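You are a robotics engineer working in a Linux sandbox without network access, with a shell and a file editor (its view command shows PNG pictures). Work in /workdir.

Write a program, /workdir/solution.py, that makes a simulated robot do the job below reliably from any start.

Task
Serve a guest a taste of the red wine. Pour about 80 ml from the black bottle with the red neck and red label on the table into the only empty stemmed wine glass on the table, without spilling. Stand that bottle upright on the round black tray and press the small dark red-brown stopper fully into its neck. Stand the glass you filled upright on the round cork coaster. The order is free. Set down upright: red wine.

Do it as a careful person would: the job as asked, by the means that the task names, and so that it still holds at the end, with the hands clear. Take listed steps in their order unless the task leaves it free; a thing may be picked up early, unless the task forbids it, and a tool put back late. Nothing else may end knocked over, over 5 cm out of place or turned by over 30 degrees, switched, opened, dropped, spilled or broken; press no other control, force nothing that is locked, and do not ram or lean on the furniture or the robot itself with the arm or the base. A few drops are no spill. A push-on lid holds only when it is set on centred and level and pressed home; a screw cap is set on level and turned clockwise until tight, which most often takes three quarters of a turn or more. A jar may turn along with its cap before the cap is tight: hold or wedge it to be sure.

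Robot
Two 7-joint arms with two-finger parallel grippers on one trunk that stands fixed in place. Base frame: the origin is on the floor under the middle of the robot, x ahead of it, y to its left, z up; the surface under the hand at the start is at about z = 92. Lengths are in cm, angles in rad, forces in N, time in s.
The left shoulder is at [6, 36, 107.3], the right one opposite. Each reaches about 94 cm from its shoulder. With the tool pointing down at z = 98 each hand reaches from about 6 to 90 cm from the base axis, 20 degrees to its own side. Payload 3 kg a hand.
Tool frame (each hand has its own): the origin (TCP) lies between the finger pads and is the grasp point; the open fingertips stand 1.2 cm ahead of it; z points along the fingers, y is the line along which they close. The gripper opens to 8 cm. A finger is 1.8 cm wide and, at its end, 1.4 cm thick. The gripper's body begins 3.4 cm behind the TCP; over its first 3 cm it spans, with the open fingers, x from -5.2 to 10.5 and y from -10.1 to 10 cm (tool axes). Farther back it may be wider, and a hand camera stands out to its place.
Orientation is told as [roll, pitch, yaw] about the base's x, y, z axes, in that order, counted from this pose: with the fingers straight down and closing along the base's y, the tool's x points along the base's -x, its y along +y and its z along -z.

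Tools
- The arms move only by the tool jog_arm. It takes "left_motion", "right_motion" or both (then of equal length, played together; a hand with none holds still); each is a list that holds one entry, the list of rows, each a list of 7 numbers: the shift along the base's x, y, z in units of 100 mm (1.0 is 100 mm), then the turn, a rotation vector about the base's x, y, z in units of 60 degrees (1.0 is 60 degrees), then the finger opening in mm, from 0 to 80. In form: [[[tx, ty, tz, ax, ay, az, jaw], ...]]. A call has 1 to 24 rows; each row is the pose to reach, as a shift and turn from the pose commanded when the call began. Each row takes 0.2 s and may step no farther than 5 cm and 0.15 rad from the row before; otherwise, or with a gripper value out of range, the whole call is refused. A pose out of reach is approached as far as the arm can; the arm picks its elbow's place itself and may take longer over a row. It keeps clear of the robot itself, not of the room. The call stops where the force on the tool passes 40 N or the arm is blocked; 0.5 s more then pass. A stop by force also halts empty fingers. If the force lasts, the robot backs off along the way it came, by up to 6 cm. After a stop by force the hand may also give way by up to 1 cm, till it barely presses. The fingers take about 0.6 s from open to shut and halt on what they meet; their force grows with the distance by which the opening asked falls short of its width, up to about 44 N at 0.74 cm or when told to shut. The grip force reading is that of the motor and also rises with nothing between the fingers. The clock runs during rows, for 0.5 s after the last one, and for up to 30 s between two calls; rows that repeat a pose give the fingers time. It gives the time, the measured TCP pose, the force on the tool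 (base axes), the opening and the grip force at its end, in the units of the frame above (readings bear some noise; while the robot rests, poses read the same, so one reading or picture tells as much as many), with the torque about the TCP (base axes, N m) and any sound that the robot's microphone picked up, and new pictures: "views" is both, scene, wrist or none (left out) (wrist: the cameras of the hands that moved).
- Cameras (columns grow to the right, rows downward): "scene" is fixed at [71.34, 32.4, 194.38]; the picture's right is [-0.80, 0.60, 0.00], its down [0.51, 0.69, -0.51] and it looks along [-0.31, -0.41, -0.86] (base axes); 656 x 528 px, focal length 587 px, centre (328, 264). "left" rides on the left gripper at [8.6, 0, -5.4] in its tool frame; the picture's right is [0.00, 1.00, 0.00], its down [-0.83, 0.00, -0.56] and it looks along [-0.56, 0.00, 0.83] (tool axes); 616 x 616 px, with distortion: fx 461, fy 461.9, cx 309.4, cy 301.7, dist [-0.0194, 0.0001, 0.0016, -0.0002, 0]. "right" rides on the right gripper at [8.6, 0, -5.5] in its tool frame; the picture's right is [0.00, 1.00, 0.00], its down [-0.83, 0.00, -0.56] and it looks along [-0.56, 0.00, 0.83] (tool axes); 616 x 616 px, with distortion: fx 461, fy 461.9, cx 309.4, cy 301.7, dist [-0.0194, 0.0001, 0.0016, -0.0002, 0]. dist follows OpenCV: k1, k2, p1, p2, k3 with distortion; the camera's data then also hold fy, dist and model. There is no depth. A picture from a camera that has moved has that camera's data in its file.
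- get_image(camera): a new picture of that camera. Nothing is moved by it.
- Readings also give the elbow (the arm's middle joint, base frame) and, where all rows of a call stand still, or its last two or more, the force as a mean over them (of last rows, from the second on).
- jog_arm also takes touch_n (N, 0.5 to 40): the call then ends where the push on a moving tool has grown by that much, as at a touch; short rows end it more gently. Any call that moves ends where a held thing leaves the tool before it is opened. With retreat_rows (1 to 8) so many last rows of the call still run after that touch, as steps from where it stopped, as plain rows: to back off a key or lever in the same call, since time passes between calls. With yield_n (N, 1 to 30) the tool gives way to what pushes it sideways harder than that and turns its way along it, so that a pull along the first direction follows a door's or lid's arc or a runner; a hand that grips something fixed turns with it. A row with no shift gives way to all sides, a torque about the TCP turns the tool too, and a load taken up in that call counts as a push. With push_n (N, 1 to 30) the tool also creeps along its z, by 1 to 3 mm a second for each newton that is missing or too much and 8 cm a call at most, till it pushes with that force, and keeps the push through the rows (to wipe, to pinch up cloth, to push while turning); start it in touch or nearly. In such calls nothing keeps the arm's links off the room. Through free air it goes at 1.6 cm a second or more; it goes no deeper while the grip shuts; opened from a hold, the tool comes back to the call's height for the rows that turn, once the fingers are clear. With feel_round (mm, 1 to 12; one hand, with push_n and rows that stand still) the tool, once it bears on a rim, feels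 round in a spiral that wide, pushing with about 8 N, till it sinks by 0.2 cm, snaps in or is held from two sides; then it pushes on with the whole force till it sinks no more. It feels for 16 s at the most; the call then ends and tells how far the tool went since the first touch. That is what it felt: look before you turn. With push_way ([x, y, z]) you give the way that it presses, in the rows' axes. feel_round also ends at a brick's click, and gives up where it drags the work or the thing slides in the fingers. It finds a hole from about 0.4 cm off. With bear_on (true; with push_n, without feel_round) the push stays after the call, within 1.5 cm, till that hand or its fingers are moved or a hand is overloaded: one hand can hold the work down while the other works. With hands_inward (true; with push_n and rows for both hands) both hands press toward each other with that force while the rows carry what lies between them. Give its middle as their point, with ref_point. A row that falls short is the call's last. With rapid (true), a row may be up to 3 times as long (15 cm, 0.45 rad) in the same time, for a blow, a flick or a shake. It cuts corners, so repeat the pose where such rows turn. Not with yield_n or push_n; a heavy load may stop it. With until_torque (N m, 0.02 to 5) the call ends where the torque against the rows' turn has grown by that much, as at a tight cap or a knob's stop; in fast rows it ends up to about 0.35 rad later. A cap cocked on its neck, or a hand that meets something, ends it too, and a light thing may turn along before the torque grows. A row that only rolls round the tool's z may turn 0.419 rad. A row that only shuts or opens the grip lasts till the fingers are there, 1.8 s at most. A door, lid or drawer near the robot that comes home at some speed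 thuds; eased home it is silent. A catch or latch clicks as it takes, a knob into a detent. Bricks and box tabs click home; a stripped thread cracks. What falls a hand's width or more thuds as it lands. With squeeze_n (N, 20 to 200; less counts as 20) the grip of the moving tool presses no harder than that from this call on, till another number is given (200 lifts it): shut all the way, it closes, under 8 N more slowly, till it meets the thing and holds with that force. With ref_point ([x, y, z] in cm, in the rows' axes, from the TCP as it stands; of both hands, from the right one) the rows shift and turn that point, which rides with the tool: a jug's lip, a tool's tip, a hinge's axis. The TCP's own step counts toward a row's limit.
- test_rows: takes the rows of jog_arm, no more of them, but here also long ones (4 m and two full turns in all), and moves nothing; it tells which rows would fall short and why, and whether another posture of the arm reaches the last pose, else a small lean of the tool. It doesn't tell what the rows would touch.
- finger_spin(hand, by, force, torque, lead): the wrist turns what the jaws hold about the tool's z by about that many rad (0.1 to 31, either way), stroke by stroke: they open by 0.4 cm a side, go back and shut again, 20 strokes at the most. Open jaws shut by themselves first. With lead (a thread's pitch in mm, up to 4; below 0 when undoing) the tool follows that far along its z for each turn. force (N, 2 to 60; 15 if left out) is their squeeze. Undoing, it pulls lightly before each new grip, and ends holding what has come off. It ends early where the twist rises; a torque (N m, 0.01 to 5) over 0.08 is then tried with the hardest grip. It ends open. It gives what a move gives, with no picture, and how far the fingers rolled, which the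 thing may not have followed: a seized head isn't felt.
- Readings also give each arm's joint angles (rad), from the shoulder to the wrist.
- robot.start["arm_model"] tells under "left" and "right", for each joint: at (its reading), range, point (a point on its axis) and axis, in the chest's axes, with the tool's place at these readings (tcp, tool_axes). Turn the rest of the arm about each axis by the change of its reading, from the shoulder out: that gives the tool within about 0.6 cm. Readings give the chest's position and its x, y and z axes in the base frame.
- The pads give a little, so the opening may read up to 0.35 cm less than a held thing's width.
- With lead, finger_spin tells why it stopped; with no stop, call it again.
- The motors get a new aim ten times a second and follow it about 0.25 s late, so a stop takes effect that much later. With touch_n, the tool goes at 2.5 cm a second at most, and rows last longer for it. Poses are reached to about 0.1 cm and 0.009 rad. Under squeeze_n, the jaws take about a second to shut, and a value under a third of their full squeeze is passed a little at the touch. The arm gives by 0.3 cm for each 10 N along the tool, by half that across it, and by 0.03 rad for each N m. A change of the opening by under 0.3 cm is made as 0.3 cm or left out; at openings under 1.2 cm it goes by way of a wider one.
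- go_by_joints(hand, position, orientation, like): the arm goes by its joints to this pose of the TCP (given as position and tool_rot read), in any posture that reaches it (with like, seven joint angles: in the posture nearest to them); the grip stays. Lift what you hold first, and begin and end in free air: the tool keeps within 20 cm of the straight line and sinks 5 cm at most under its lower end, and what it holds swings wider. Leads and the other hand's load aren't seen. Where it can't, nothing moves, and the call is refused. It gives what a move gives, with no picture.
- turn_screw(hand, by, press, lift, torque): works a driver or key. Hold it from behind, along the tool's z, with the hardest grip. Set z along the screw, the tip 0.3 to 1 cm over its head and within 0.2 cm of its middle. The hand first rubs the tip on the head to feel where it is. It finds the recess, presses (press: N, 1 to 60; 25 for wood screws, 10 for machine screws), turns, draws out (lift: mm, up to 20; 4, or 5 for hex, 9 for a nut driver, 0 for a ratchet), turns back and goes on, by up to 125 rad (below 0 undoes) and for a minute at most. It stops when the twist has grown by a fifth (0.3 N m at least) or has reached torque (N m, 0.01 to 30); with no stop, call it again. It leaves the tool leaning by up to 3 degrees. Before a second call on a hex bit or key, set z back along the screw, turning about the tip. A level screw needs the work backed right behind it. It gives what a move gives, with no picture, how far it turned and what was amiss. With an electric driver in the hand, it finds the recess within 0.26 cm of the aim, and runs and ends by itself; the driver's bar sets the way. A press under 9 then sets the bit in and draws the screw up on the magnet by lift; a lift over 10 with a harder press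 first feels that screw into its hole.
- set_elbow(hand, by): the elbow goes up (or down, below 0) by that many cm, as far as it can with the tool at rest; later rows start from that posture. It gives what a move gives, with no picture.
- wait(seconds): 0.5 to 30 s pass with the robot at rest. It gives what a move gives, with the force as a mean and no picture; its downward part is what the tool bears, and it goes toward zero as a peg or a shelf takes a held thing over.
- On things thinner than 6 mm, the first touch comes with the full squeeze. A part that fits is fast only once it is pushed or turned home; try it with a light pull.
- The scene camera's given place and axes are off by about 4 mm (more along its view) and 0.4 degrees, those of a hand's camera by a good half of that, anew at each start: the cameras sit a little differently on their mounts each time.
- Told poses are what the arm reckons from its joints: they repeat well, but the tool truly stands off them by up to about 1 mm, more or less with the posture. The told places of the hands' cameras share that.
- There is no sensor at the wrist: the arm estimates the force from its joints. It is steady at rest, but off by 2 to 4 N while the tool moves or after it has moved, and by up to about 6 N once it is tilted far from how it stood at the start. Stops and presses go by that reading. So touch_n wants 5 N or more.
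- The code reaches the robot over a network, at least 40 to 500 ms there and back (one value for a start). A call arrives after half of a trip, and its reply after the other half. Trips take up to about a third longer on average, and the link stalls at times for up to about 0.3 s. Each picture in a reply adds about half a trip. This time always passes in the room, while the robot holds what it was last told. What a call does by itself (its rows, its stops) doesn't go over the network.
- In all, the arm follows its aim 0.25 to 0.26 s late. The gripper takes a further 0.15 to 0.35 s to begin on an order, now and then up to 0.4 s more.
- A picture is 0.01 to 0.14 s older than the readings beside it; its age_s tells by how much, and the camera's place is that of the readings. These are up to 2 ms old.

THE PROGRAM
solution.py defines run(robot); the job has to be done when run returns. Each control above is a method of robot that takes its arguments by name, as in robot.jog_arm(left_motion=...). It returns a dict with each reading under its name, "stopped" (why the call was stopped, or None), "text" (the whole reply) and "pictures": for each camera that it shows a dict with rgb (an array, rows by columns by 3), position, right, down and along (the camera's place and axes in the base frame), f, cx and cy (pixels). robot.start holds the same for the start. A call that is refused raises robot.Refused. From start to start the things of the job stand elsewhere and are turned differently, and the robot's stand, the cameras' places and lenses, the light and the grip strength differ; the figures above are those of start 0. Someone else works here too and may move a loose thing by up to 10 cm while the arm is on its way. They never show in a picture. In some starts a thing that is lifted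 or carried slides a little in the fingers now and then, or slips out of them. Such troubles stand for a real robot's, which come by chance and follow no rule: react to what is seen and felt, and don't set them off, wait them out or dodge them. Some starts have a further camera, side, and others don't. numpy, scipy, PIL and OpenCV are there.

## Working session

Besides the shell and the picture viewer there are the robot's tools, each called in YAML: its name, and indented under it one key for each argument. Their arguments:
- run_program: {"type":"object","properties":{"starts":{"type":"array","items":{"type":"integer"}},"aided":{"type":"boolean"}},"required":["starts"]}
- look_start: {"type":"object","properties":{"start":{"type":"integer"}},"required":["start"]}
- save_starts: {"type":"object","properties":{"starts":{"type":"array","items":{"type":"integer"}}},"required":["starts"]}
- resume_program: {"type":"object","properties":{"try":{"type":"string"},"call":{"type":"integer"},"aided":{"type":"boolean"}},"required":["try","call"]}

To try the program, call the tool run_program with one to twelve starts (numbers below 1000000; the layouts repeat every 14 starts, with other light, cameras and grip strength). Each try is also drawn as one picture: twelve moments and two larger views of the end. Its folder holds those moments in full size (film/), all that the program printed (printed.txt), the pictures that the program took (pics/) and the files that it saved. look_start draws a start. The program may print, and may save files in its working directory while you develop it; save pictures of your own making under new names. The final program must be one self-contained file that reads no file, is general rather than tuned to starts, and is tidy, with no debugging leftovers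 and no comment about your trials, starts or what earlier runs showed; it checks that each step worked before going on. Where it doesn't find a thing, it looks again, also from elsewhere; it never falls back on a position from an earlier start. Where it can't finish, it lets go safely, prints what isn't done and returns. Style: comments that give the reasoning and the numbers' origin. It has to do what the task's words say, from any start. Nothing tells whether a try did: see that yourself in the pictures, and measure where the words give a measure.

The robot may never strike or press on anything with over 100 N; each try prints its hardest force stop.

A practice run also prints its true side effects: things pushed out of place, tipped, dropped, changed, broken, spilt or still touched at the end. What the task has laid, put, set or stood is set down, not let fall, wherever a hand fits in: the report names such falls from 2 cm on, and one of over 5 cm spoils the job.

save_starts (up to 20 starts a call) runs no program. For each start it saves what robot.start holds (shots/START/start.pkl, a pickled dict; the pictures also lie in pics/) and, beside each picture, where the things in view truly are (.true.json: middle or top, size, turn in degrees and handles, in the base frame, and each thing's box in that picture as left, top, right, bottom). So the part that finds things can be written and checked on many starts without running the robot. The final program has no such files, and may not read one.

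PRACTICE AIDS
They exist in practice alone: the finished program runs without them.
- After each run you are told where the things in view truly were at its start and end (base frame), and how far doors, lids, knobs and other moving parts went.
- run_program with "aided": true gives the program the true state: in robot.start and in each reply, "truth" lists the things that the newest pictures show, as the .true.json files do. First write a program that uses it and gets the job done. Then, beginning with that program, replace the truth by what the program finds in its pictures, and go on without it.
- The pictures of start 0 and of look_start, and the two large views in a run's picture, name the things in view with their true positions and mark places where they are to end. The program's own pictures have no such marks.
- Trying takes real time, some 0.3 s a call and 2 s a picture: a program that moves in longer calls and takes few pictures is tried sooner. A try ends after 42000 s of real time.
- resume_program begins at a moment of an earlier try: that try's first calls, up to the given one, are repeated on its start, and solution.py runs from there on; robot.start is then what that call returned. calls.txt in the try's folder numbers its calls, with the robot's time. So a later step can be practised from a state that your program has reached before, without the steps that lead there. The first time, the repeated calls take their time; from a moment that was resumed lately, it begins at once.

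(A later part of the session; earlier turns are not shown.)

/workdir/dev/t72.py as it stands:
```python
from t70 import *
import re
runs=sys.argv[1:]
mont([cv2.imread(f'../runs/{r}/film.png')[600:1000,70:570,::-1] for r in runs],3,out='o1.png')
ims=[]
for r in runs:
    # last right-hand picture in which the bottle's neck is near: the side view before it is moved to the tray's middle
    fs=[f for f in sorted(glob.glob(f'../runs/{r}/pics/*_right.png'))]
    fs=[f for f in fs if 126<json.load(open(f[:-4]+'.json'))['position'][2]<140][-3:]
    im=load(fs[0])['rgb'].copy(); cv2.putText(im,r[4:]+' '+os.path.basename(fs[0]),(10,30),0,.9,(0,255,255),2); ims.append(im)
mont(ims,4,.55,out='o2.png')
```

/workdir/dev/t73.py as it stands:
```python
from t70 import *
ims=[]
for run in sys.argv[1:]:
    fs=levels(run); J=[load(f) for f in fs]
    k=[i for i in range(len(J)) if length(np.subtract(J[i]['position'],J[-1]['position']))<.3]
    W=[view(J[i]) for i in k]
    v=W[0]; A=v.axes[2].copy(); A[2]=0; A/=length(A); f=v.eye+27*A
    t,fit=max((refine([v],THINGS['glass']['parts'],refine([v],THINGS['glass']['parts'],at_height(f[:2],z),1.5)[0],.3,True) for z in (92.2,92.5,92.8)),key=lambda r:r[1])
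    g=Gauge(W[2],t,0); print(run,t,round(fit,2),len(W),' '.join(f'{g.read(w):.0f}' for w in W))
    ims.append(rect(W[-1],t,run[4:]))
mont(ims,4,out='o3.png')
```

run_program:
  starts: [97,102,103,104,105,106,107,108,109,110,111,112]

```text
start 97: the program ran to its end; ended at 399 s after 295 calls; force stops 0; side effects: none; picture: runs/034_start97/film.png
truly, at the start (base frame, cm): red wine bottle middle [79.5, -30.0, 108.6], turned -169.0 degrees; white wine glass middle [70.7, -13.5, 102.6], turned 153.0 degrees; round tray middle [53.2, 8.0, 93.2], turned -90.0 degrees; coaster middle [33.5, -30.2, 92.3], turned -45.0 degrees; red wine stopper middle [32.0, 12.0, 93.7], turned -90.0 degrees
truly, at the end (base frame, cm): red wine bottle middle [53.3, 8.2, 109.0], turned -100.0 degrees; white wine glass middle [33.5, -30.5, 103.2], turned -179.0 degrees; round tray middle [53.2, 8.0, 93.2], turned -90.0 degrees; coaster middle [33.5, -30.2, 92.3], turned -45.0 degrees
Served 87 ml.

start 102: the program ran to its end; ended at 473 s after 266 calls; force stops 0; side effects: none; picture: runs/034_start102/film.png
truly, at the start (base frame, cm): red wine bottle middle [75.7, -30.0, 108.6], turned 93.0 degrees; white wine glass middle [66.1, -11.9, 102.6], turned -97.0 degrees; round tray middle [52.1, 13.6, 93.2], turned -7.0 degrees; coaster middle [32.8, -25.3, 92.3], turned 139.0 degrees; spittoon middle [57.0, -46.0, 100.3], turned -100.0 degrees
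truly, at the end (base frame, cm): red wine bottle middle [52.2, 13.7, 109.0], turned 152.0 degrees; white wine glass middle [33.1, -25.4, 103.2], turned -87.0 degrees; round tray middle [52.1, 13.6, 93.2], turned -7.0 degrees; coaster middle [32.8, -25.3, 92.3], turned 139.0 degrees
Trouble: the glass isn't to be seen where it was.
Served 81 ml.

start 103: the program ran to its end; ended at 554 s after 415 calls; force stops 0; side effects: none; picture: runs/034_start103/film.png
truly, at the start (base frame, cm): red wine bottle middle [86.4, -24.0, 108.6], turned 18.0 degrees; white wine glass middle [76.3, 19.1, 102.6], turned -9.0 degrees; round tray middle [53.2, 13.0, 93.2], turned -90.0 degrees; coaster middle [29.8, 5.0, 92.3], turned -130.0 degrees
truly, at the end (base frame, cm): red wine bottle middle [53.0, 13.3, 109.0], turned 56.0 degrees; white wine glass middle [30.0, 5.0, 103.2], turned 12.0 degrees; round tray middle [53.2, 13.0, 93.2], turned -90.0 degrees; coaster middle [29.8, 5.0, 92.3], turned -130.0 degrees; red wine stopper middle [53.0, 13.3, 125.6], turned -69.0 degrees
Trouble: the bottle slid 3.8 cm through the fingers.
Trouble: the left hand lost its hold.
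Trouble: the left hand lost its hold.
Trouble: the left hand lost its hold.
Served 83 ml.

start 104: the program ran to its end; ended at 396 s after 294 calls; force stops 0; side effects: none; picture: runs/034_start104/film.png
truly, at the start (base frame, cm): red wine bottle middle [66.5, -16.3, 108.6], turned -115.0 degrees; white wine glass middle [74.1, 15.4, 102.6], turned 90.0 degrees; round tray middle [53.3, 8.0, 93.2], turned -90.0 degrees; coaster middle [25.7, -5.0, 92.3], turned -57.0 degrees
truly, at the end (base frame, cm): red wine bottle middle [53.2, 8.2, 109.0], turned -93.0 degrees; white wine glass middle [26.3, -5.2, 103.2], turned 45.0 degrees; round tray middle [53.2, 8.0, 93.2], turned -90.0 degrees; coaster middle [25.7, -5.0, 92.3], turned -57.0 degrees; red wine stopper middle [53.2, 8.2, 125.6], turned -80.0 degrees
Trouble: the left hand lost its hold.
Served 76 ml.

start 105: the program ran to its end; ended at 479 s after 292 calls; force stops 0; side effects: none; picture: runs/034_start105/film.png
truly, at the start (base frame, cm): red wine bottle middle [86.1, -34.3, 108.6], turned -3.0 degrees; white wine glass middle [63.9, -18.6, 102.6], turned -97.0 degrees; round tray middle [61.6, 7.7, 93.2], turned -92.0 degrees; coaster middle [37.1, -27.6, 92.3], turned -89.0 degrees
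truly, at the end (base frame, cm): red wine bottle middle [61.6, 7.6, 109.0], turned 31.0 degrees; white wine glass middle [37.2, -27.8, 103.2], turned -46.0 degrees; round tray middle [61.6, 7.7, 93.2], turned -92.0 degrees; coaster middle [37.1, -27.6, 92.3], turned -89.0 degrees
Trouble: the left hand lost its hold.
Served 80 ml.

start 106: the program ran to its end; ended at 410 s after 292 calls; force stops 0; side effects: none; picture: runs/034_start106/film.png
truly, at the start (base frame, cm): red wine bottle middle [72.4, -19.7, 108.6], turned 147.0 degrees; white wine glass middle [74.0, 0.4, 102.6], turned -90.0 degrees; round tray middle [52.7, 1.9, 93.2], turned -177.0 degrees; coaster middle [26.9, -30.2, 92.3], turned 35.0 degrees
truly, at the end (base frame, cm): red wine bottle middle [52.9, 2.4, 109.0], turned 172.0 degrees; white wine glass middle [26.9, -30.3, 103.2], turned -74.0 degrees; round tray middle [52.7, 1.9, 93.2], turned -177.0 degrees; coaster middle [26.9, -30.2, 92.3], turned 35.0 degrees
Trouble: the left hand lost its hold.
Served 83 ml.

start 107: the program ran to its end; ended at 414 s after 267 calls; force stops 0; side effects: none; picture: runs/034_start107/film.png
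truly, at the start (base frame, cm): red wine bottle middle [85.0, -11.7, 108.6], turned 113.0 degrees; white wine glass middle [77.7, 14.5, 102.6], turned -5.0 degrees; round tray middle [55.3, 20.0, 93.2], turned 94.0 degrees; coaster middle [30.2, 4.6, 92.3], turned -132.0 degrees
truly, at the end (base frame, cm): red wine bottle middle [55.8, 19.8, 109.0], turned 124.0 degrees; white wine glass middle [30.1, 4.0, 103.2], turned 21.0 degrees; round tray middle [55.3, 20.0, 93.2], turned 94.0 degrees; coaster middle [30.2, 4.6, 92.3], turned -132.0 degrees; red wine stopper middle [55.8, 19.8, 125.6], turned -84.0 degrees
Served 80 ml.

start 108: the program ran to its end; ended at 390 s after 295 calls; force stops 0; side effects: none; picture: runs/034_start108/film.png
truly, at the start (base frame, cm): red wine bottle middle [75.0, -1.8, 108.6], turned -163.0 degrees; white wine glass middle [74.5, 10.6, 102.6], turned 169.0 degrees; round tray middle [53.3, 8.0, 93.2], turned -90.0 degrees; coaster middle [25.9, -10.0, 92.3], turned 151.0 degrees
truly, at the end (base frame, cm): red wine bottle middle [53.3, 8.3, 109.0], turned -161.0 degrees; white wine glass middle [26.0, -10.2, 103.2], turned 137.0 degrees; round tray middle [53.3, 8.0, 93.2], turned -90.0 degrees; coaster middle [25.9, -10.0, 92.3], turned 151.0 degrees; red wine stopper middle [53.3, 8.3, 125.6], turned -80.0 degrees
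Served 78 ml.

start 109: the program ran to its end; ended at 375 s after 269 calls; force stops 0; side effects: none; picture: runs/034_start109/film.png
truly, at the start (base frame, cm): red wine bottle middle [74.7, -23.2, 108.6], turned 151.0 degrees; white wine glass middle [81.2, 1.8, 102.6], turned -96.0 degrees; round tray middle [57.8, 10.2, 93.2], turned -104.0 degrees; coaster middle [32.0, -33.2, 92.3], turned 31.0 degrees; red wine stopper middle [37.0, 12.0, 93.7], turned -90.0 degrees
truly, at the end (base frame, cm): red wine bottle middle [57.9, 10.2, 109.0], turned -180.0 degrees; white wine glass middle [32.1, -33.5, 103.2], turned -81.0 degrees; round tray middle [57.8, 10.2, 93.2], turned -104.0 degrees; coaster middle [32.0, -33.2, 92.3], turned 31.0 degrees
Served 76 ml.

start 110: the program ran to its end; ended at 379 s after 261 calls; force stops 0; side effects: none; picture: runs/034_start110/film.png
truly, at the start (base frame, cm): red wine bottle middle [55.4, -7.1, 108.6], turned 81.0 degrees; white wine glass middle [74.4, 17.9, 102.6], turned 101.0 degrees; round tray middle [51.1, 14.4, 93.2], turned -87.0 degrees; coaster middle [28.1, -17.6, 92.3], turned -154.0 degrees
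truly, at the end (base frame, cm): red wine bottle middle [51.4, 14.4, 109.0], turned 98.0 degrees; white wine glass middle [28.2, -17.6, 103.2], turned 78.0 degrees; round tray middle [51.1, 14.4, 93.2], turned -87.0 degrees; coaster middle [28.1, -17.6, 92.3], turned -154.0 degrees
Served 78 ml.

start 111: the program ran to its end; ended at 482 s after 342 calls; force stops 0; side effects: none; picture: runs/034_start111/film.png
truly, at the start (base frame, cm): red wine bottle middle [79.5, -30.0, 108.6], turned -169.0 degrees; white wine glass middle [70.7, -13.5, 102.6], turned 153.0 degrees; round tray middle [53.2, 8.0, 93.2], turned -90.0 degrees; coaster middle [33.5, -30.2, 92.3], turned -45.0 degrees
truly, at the end (base frame, cm): red wine bottle middle [53.3, 8.4, 109.0], turned -98.0 degrees; white wine glass middle [33.6, -30.2, 103.2], turned -178.0 degrees; round tray middle [53.2, 8.0, 93.2], turned -90.0 degrees; coaster middle [33.5, -30.2, 92.3], turned -45.0 degrees
Trouble: the right hand lost its hold.
Trouble: the bottle slid 4.3 cm through the fingers.
Served 74 ml.

start 112: the program ran to its end; ended at 405 s after 297 calls; force stops 0; side effects: none; picture: runs/034_start112/film.png
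truly, at the start (base frame, cm): red wine bottle middle [71.6, -8.0, 108.6], turned -160.0 degrees; white wine glass middle [73.3, 3.6, 102.6], turned -91.0 degrees; round tray middle [50.3, 2.2, 93.2], turned -88.0 degrees; coaster middle [27.5, -27.7, 92.3], turned 16.0 degrees
truly, at the end (base frame, cm): red wine bottle middle [50.2, 2.8, 109.0], turned -144.0 degrees; white wine glass middle [27.5, -27.9, 103.2], turned -107.0 degrees; round tray middle [50.3, 2.2, 93.2], turned -88.0 degrees; coaster middle [27.5, -27.7, 92.3], turned 16.0 degrees
Served 80 ml.
```

```bash
cd /workdir/dev; R=$(cd ../runs; ls -d 034_*); echo $R; python3 t73.py $R; python3 t72.py $R; for r in $R; do cmp ../runs/$r/solution.py ../solution.py; done
```

```text
034_start102 034_start103 034_start104 034_start105 034_start106 034_start107 034_start108 034_start109 034_start110 034_start111 034_start112 034_start97
034_start102 [52.47 21.77 92.32] 0.48 27 0 0 0 0 0 0 0 0 0 0 0 0 0 0 3 8 17 35 37 41 51 50 47 62 74 81 81
034_start103 [53.64 20.68 92.53] 0.43 68 0 0 0 0 0 0 0 0 0 0 0 0 0 0 0 0 0 0 0 0 0 0 0 0 0 3 0 0 10 9 18 14 31 34 38 42 47 48 52 50 57 61 73 74 76 74 74 74 74 74 87 87 87 87 87 74 87 87 83 83 85 85 87 87 87 92 85 83
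034_start104 [54.16 15.52 92.3 ] 0.4 38 0 0 0 0 0 0 0 0 0 0 0 0 0 0 0 0 0 0 0 3 0 0 12 22 28 33 41 52 52 38 52 54 62 64 71 74 76 76
034_start105 [63.23 15.23 92.77] 0.45 33 0 0 0 0 0 0 0 0 0 0 0 0 0 0 0 0 5 13 37 48 47 57 55 60 65 65 65 67 67 71 83 80 81
034_start106 [53.48  9.94 92.33] 0.37 40 0 0 0 0 0 0 0 0 0 0 0 0 0 0 0 0 0 0 0 0 14 15 31 22 28 31 45 50 57 55 47 51 54 50 64 65 73 78 85 85
034_start107 [55.12 27.66 92.53] 0.37 37 0 0 0 0 0 0 0 0 0 0 0 0 0 0 0 0 0 13 27 31 38 48 62 58 67 73 71 74 74 76 80 80 83 83 87 87 87
034_start108 [53.8  15.75 92.66] 0.39 49 0 0 0 0 0 0 0 0 0 0 0 0 0 0 0 0 0 0 0 0 0 0 0 0 0 0 0 0 0 0 0 11 7 5 22 18 24 25 47 48 38 47 48 47 54 74 74 78 76
034_start109 [58.51 17.69 92.55] 0.37 39 0 0 0 0 0 0 0 0 0 0 0 0 0 0 0 0 0 0 0 0 0 5 6 17 24 37 26 50 44 60 54 60 57 67 69 80 81 83 81
034_start110 [51.14 22.19 92.81] 0.48 36 0 0 0 0 0 0 0 0 0 0 0 0 0 0 0 0 0 0 0 0 3 6 19 27 30 37 41 45 47 51 54 57 65 74 78 78
034_start111 [54.25 15.94 92.44] 0.38 50 0 0 0 0 0 0 0 0 0 0 0 0 0 0 0 0 0 0 0 0 0 0 0 0 0 0 0 0 1 8 6 23 26 29 27 37 40 35 51 67 65 62 64 73 73 73 85 87 74 73
034_start112 [52.02  9.73 92.25] 0.44 49 0 0 0 0 0 0 0 0 0 0 0 0 0 0 0 0 0 0 0 0 0 0 0 0 0 0 5 3 5 21 40 42 38 45 58 58 55 64 57 61 58 62 62 69 73 74 76 80 80
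034_start97 [53.68 16.2  92.41] 0.4 48 0 0 0 0 0 0 0 0 0 0 0 0 0 0 0 0 0 0 0 0 3 0 6 4 18 29 33 35 52 51 48 60 60 57 65 64 64 69 67 69 69 69 74 76 71 81 87 87
```

View /workdir/dev/o1.png

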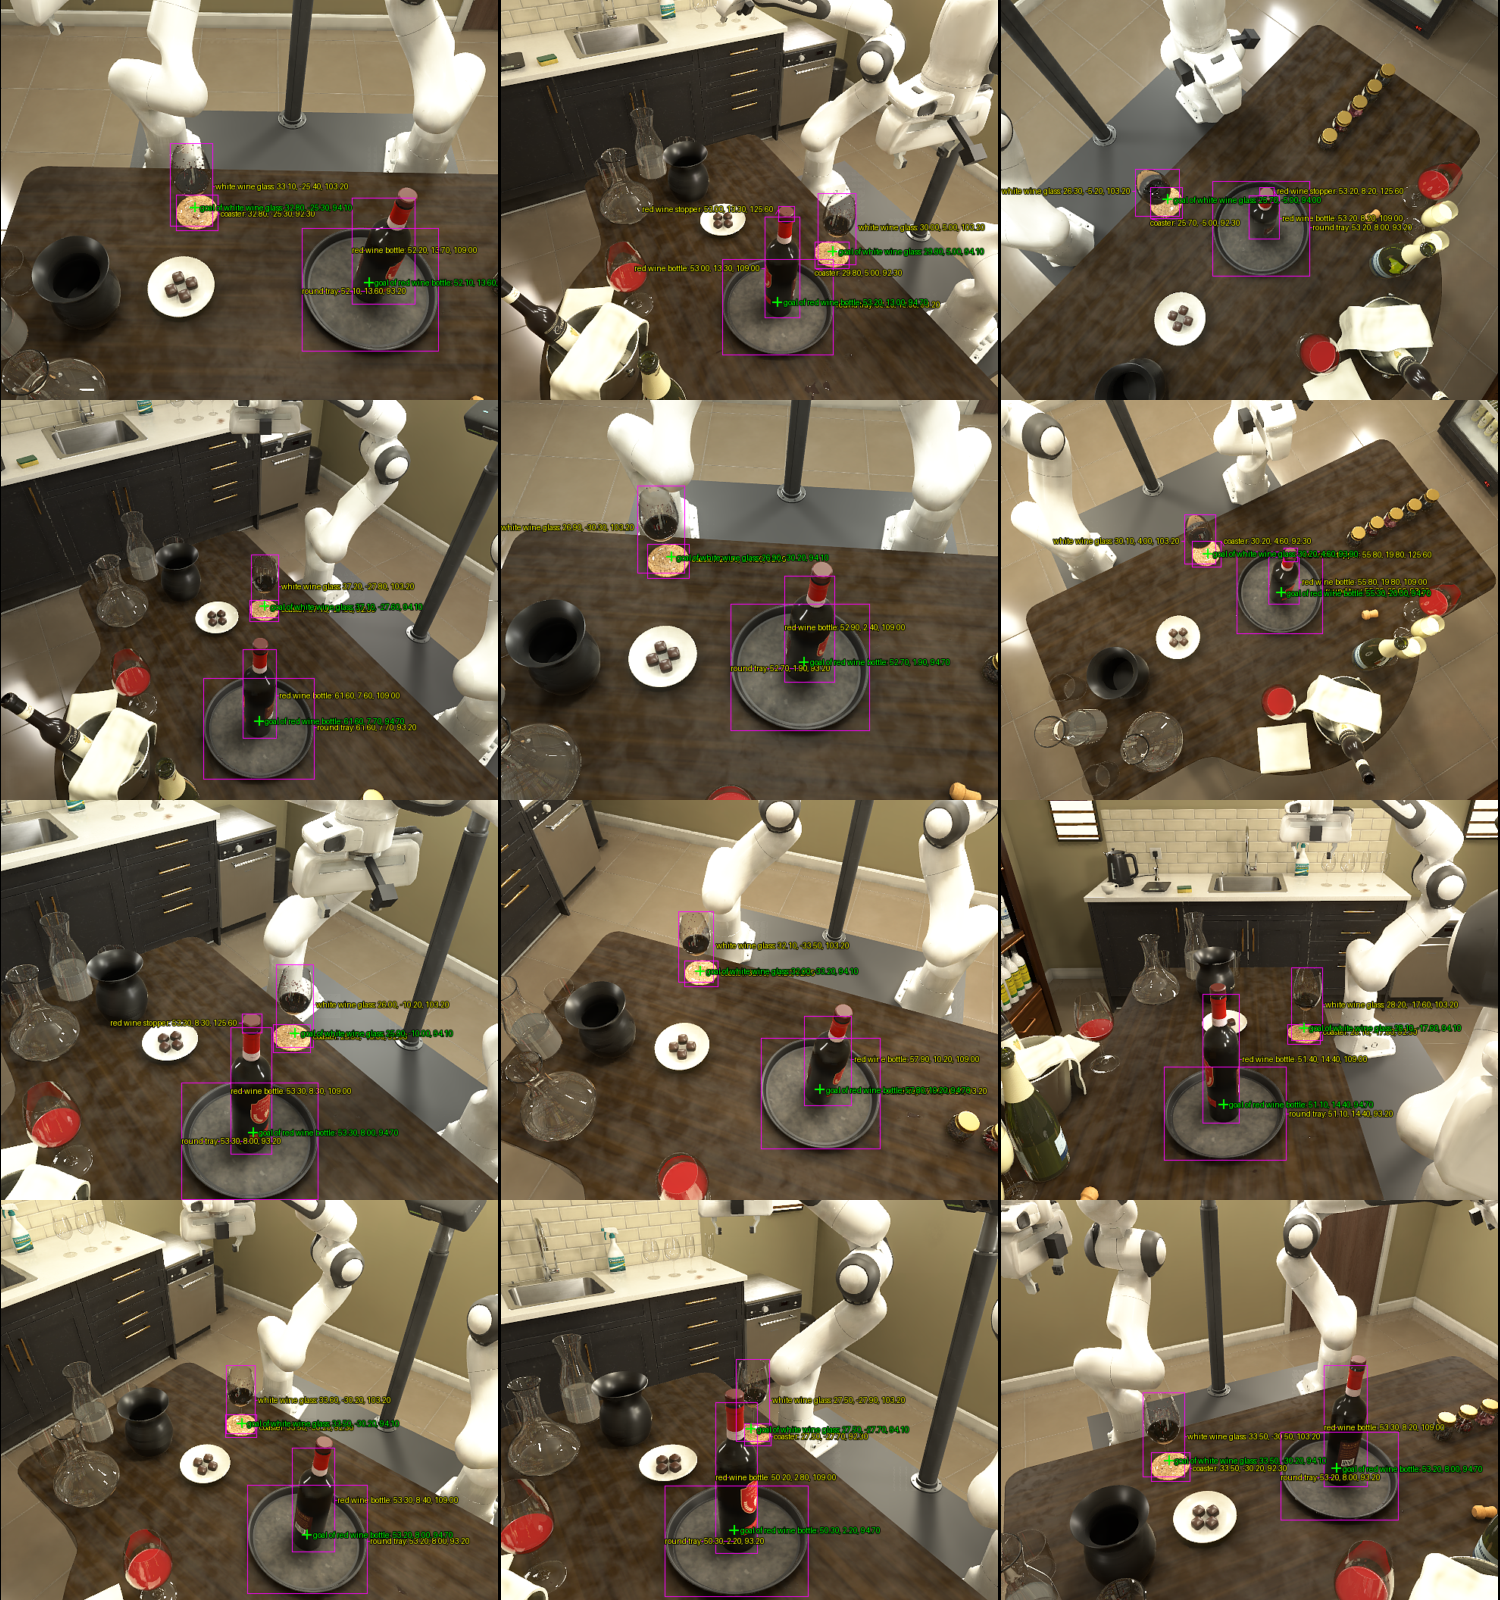

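View /workdir/dev/o2.png

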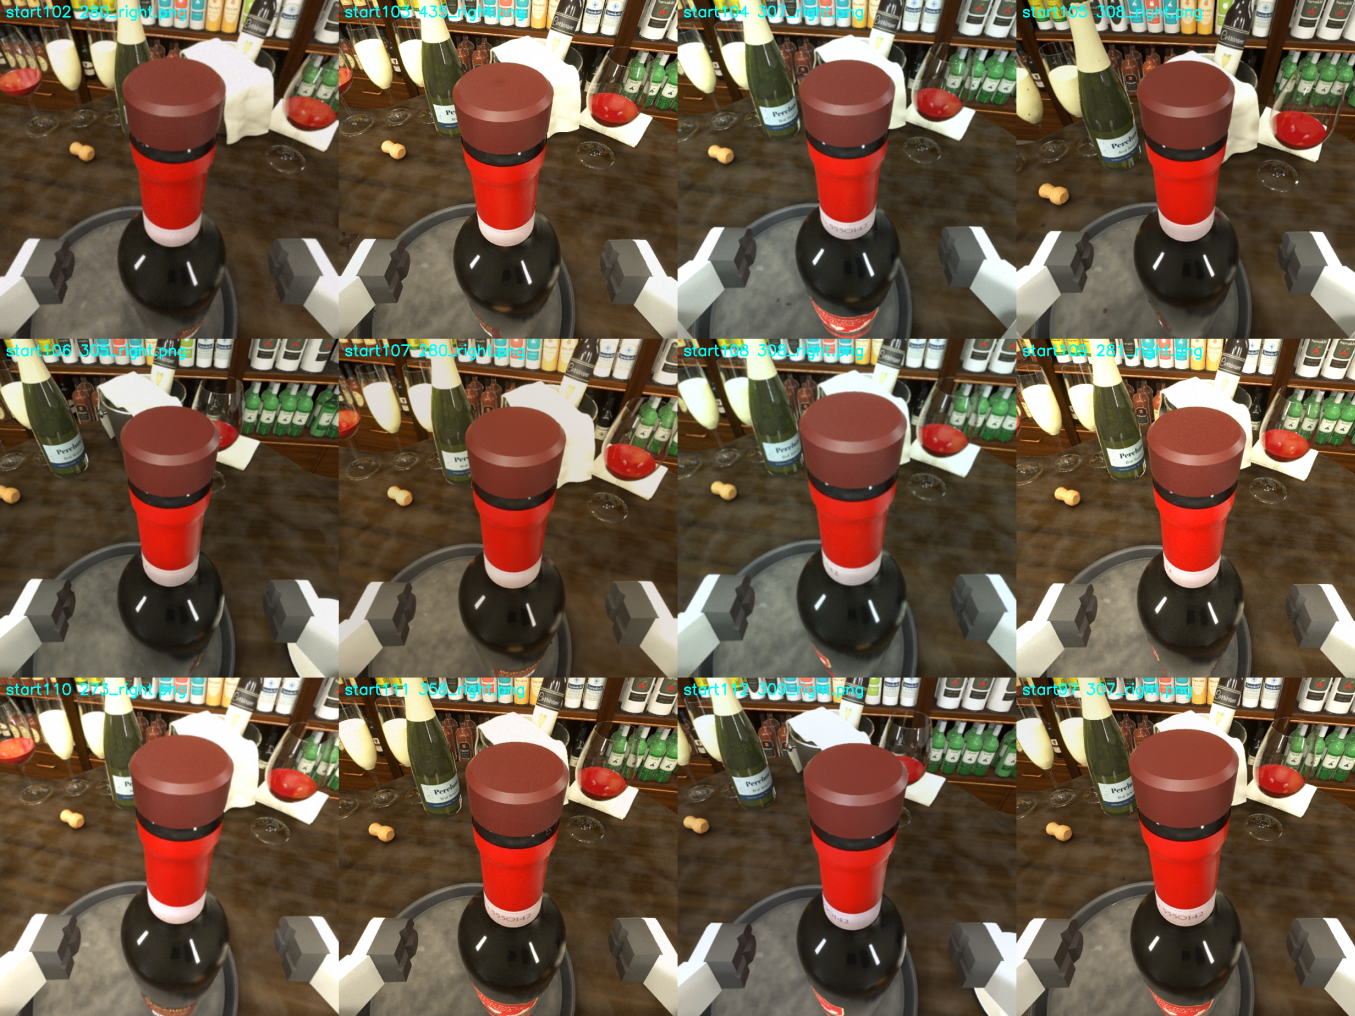

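View /workdir/dev/o3.png

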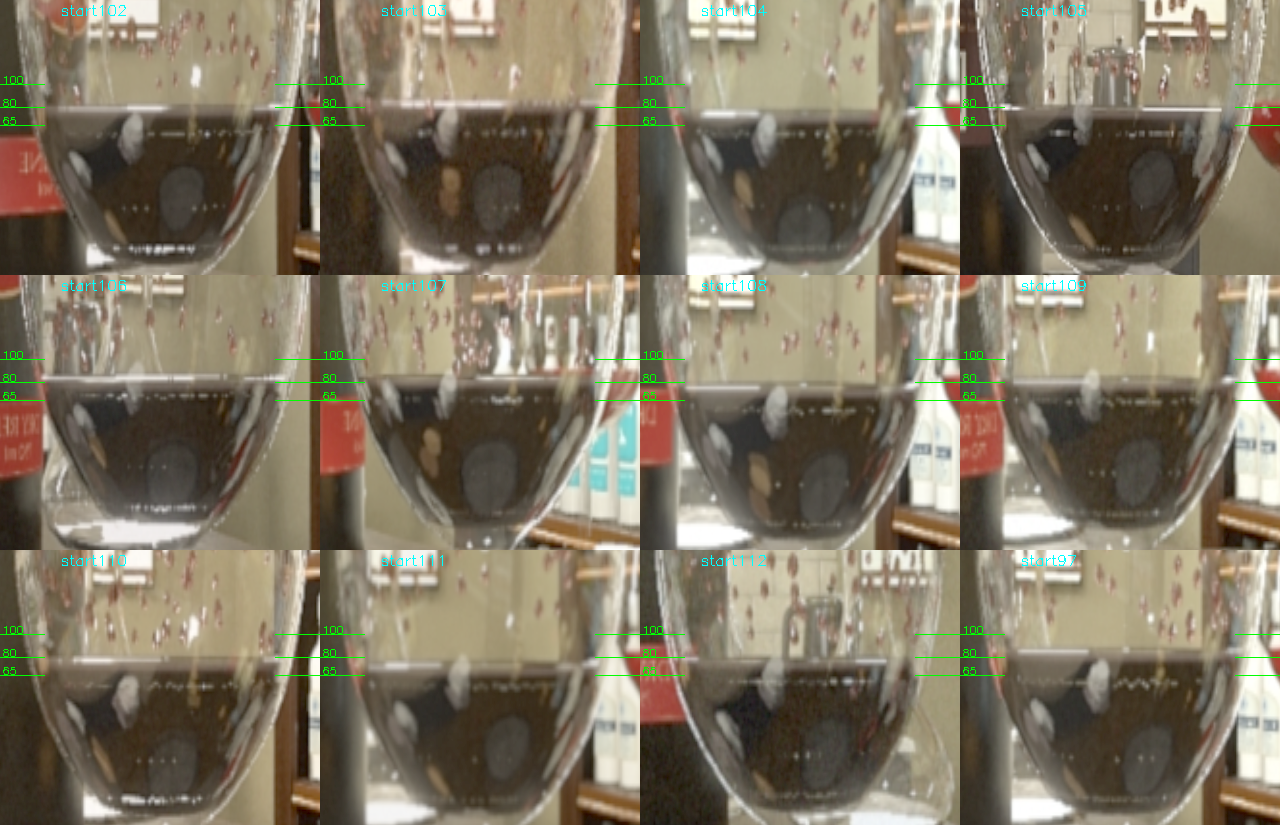

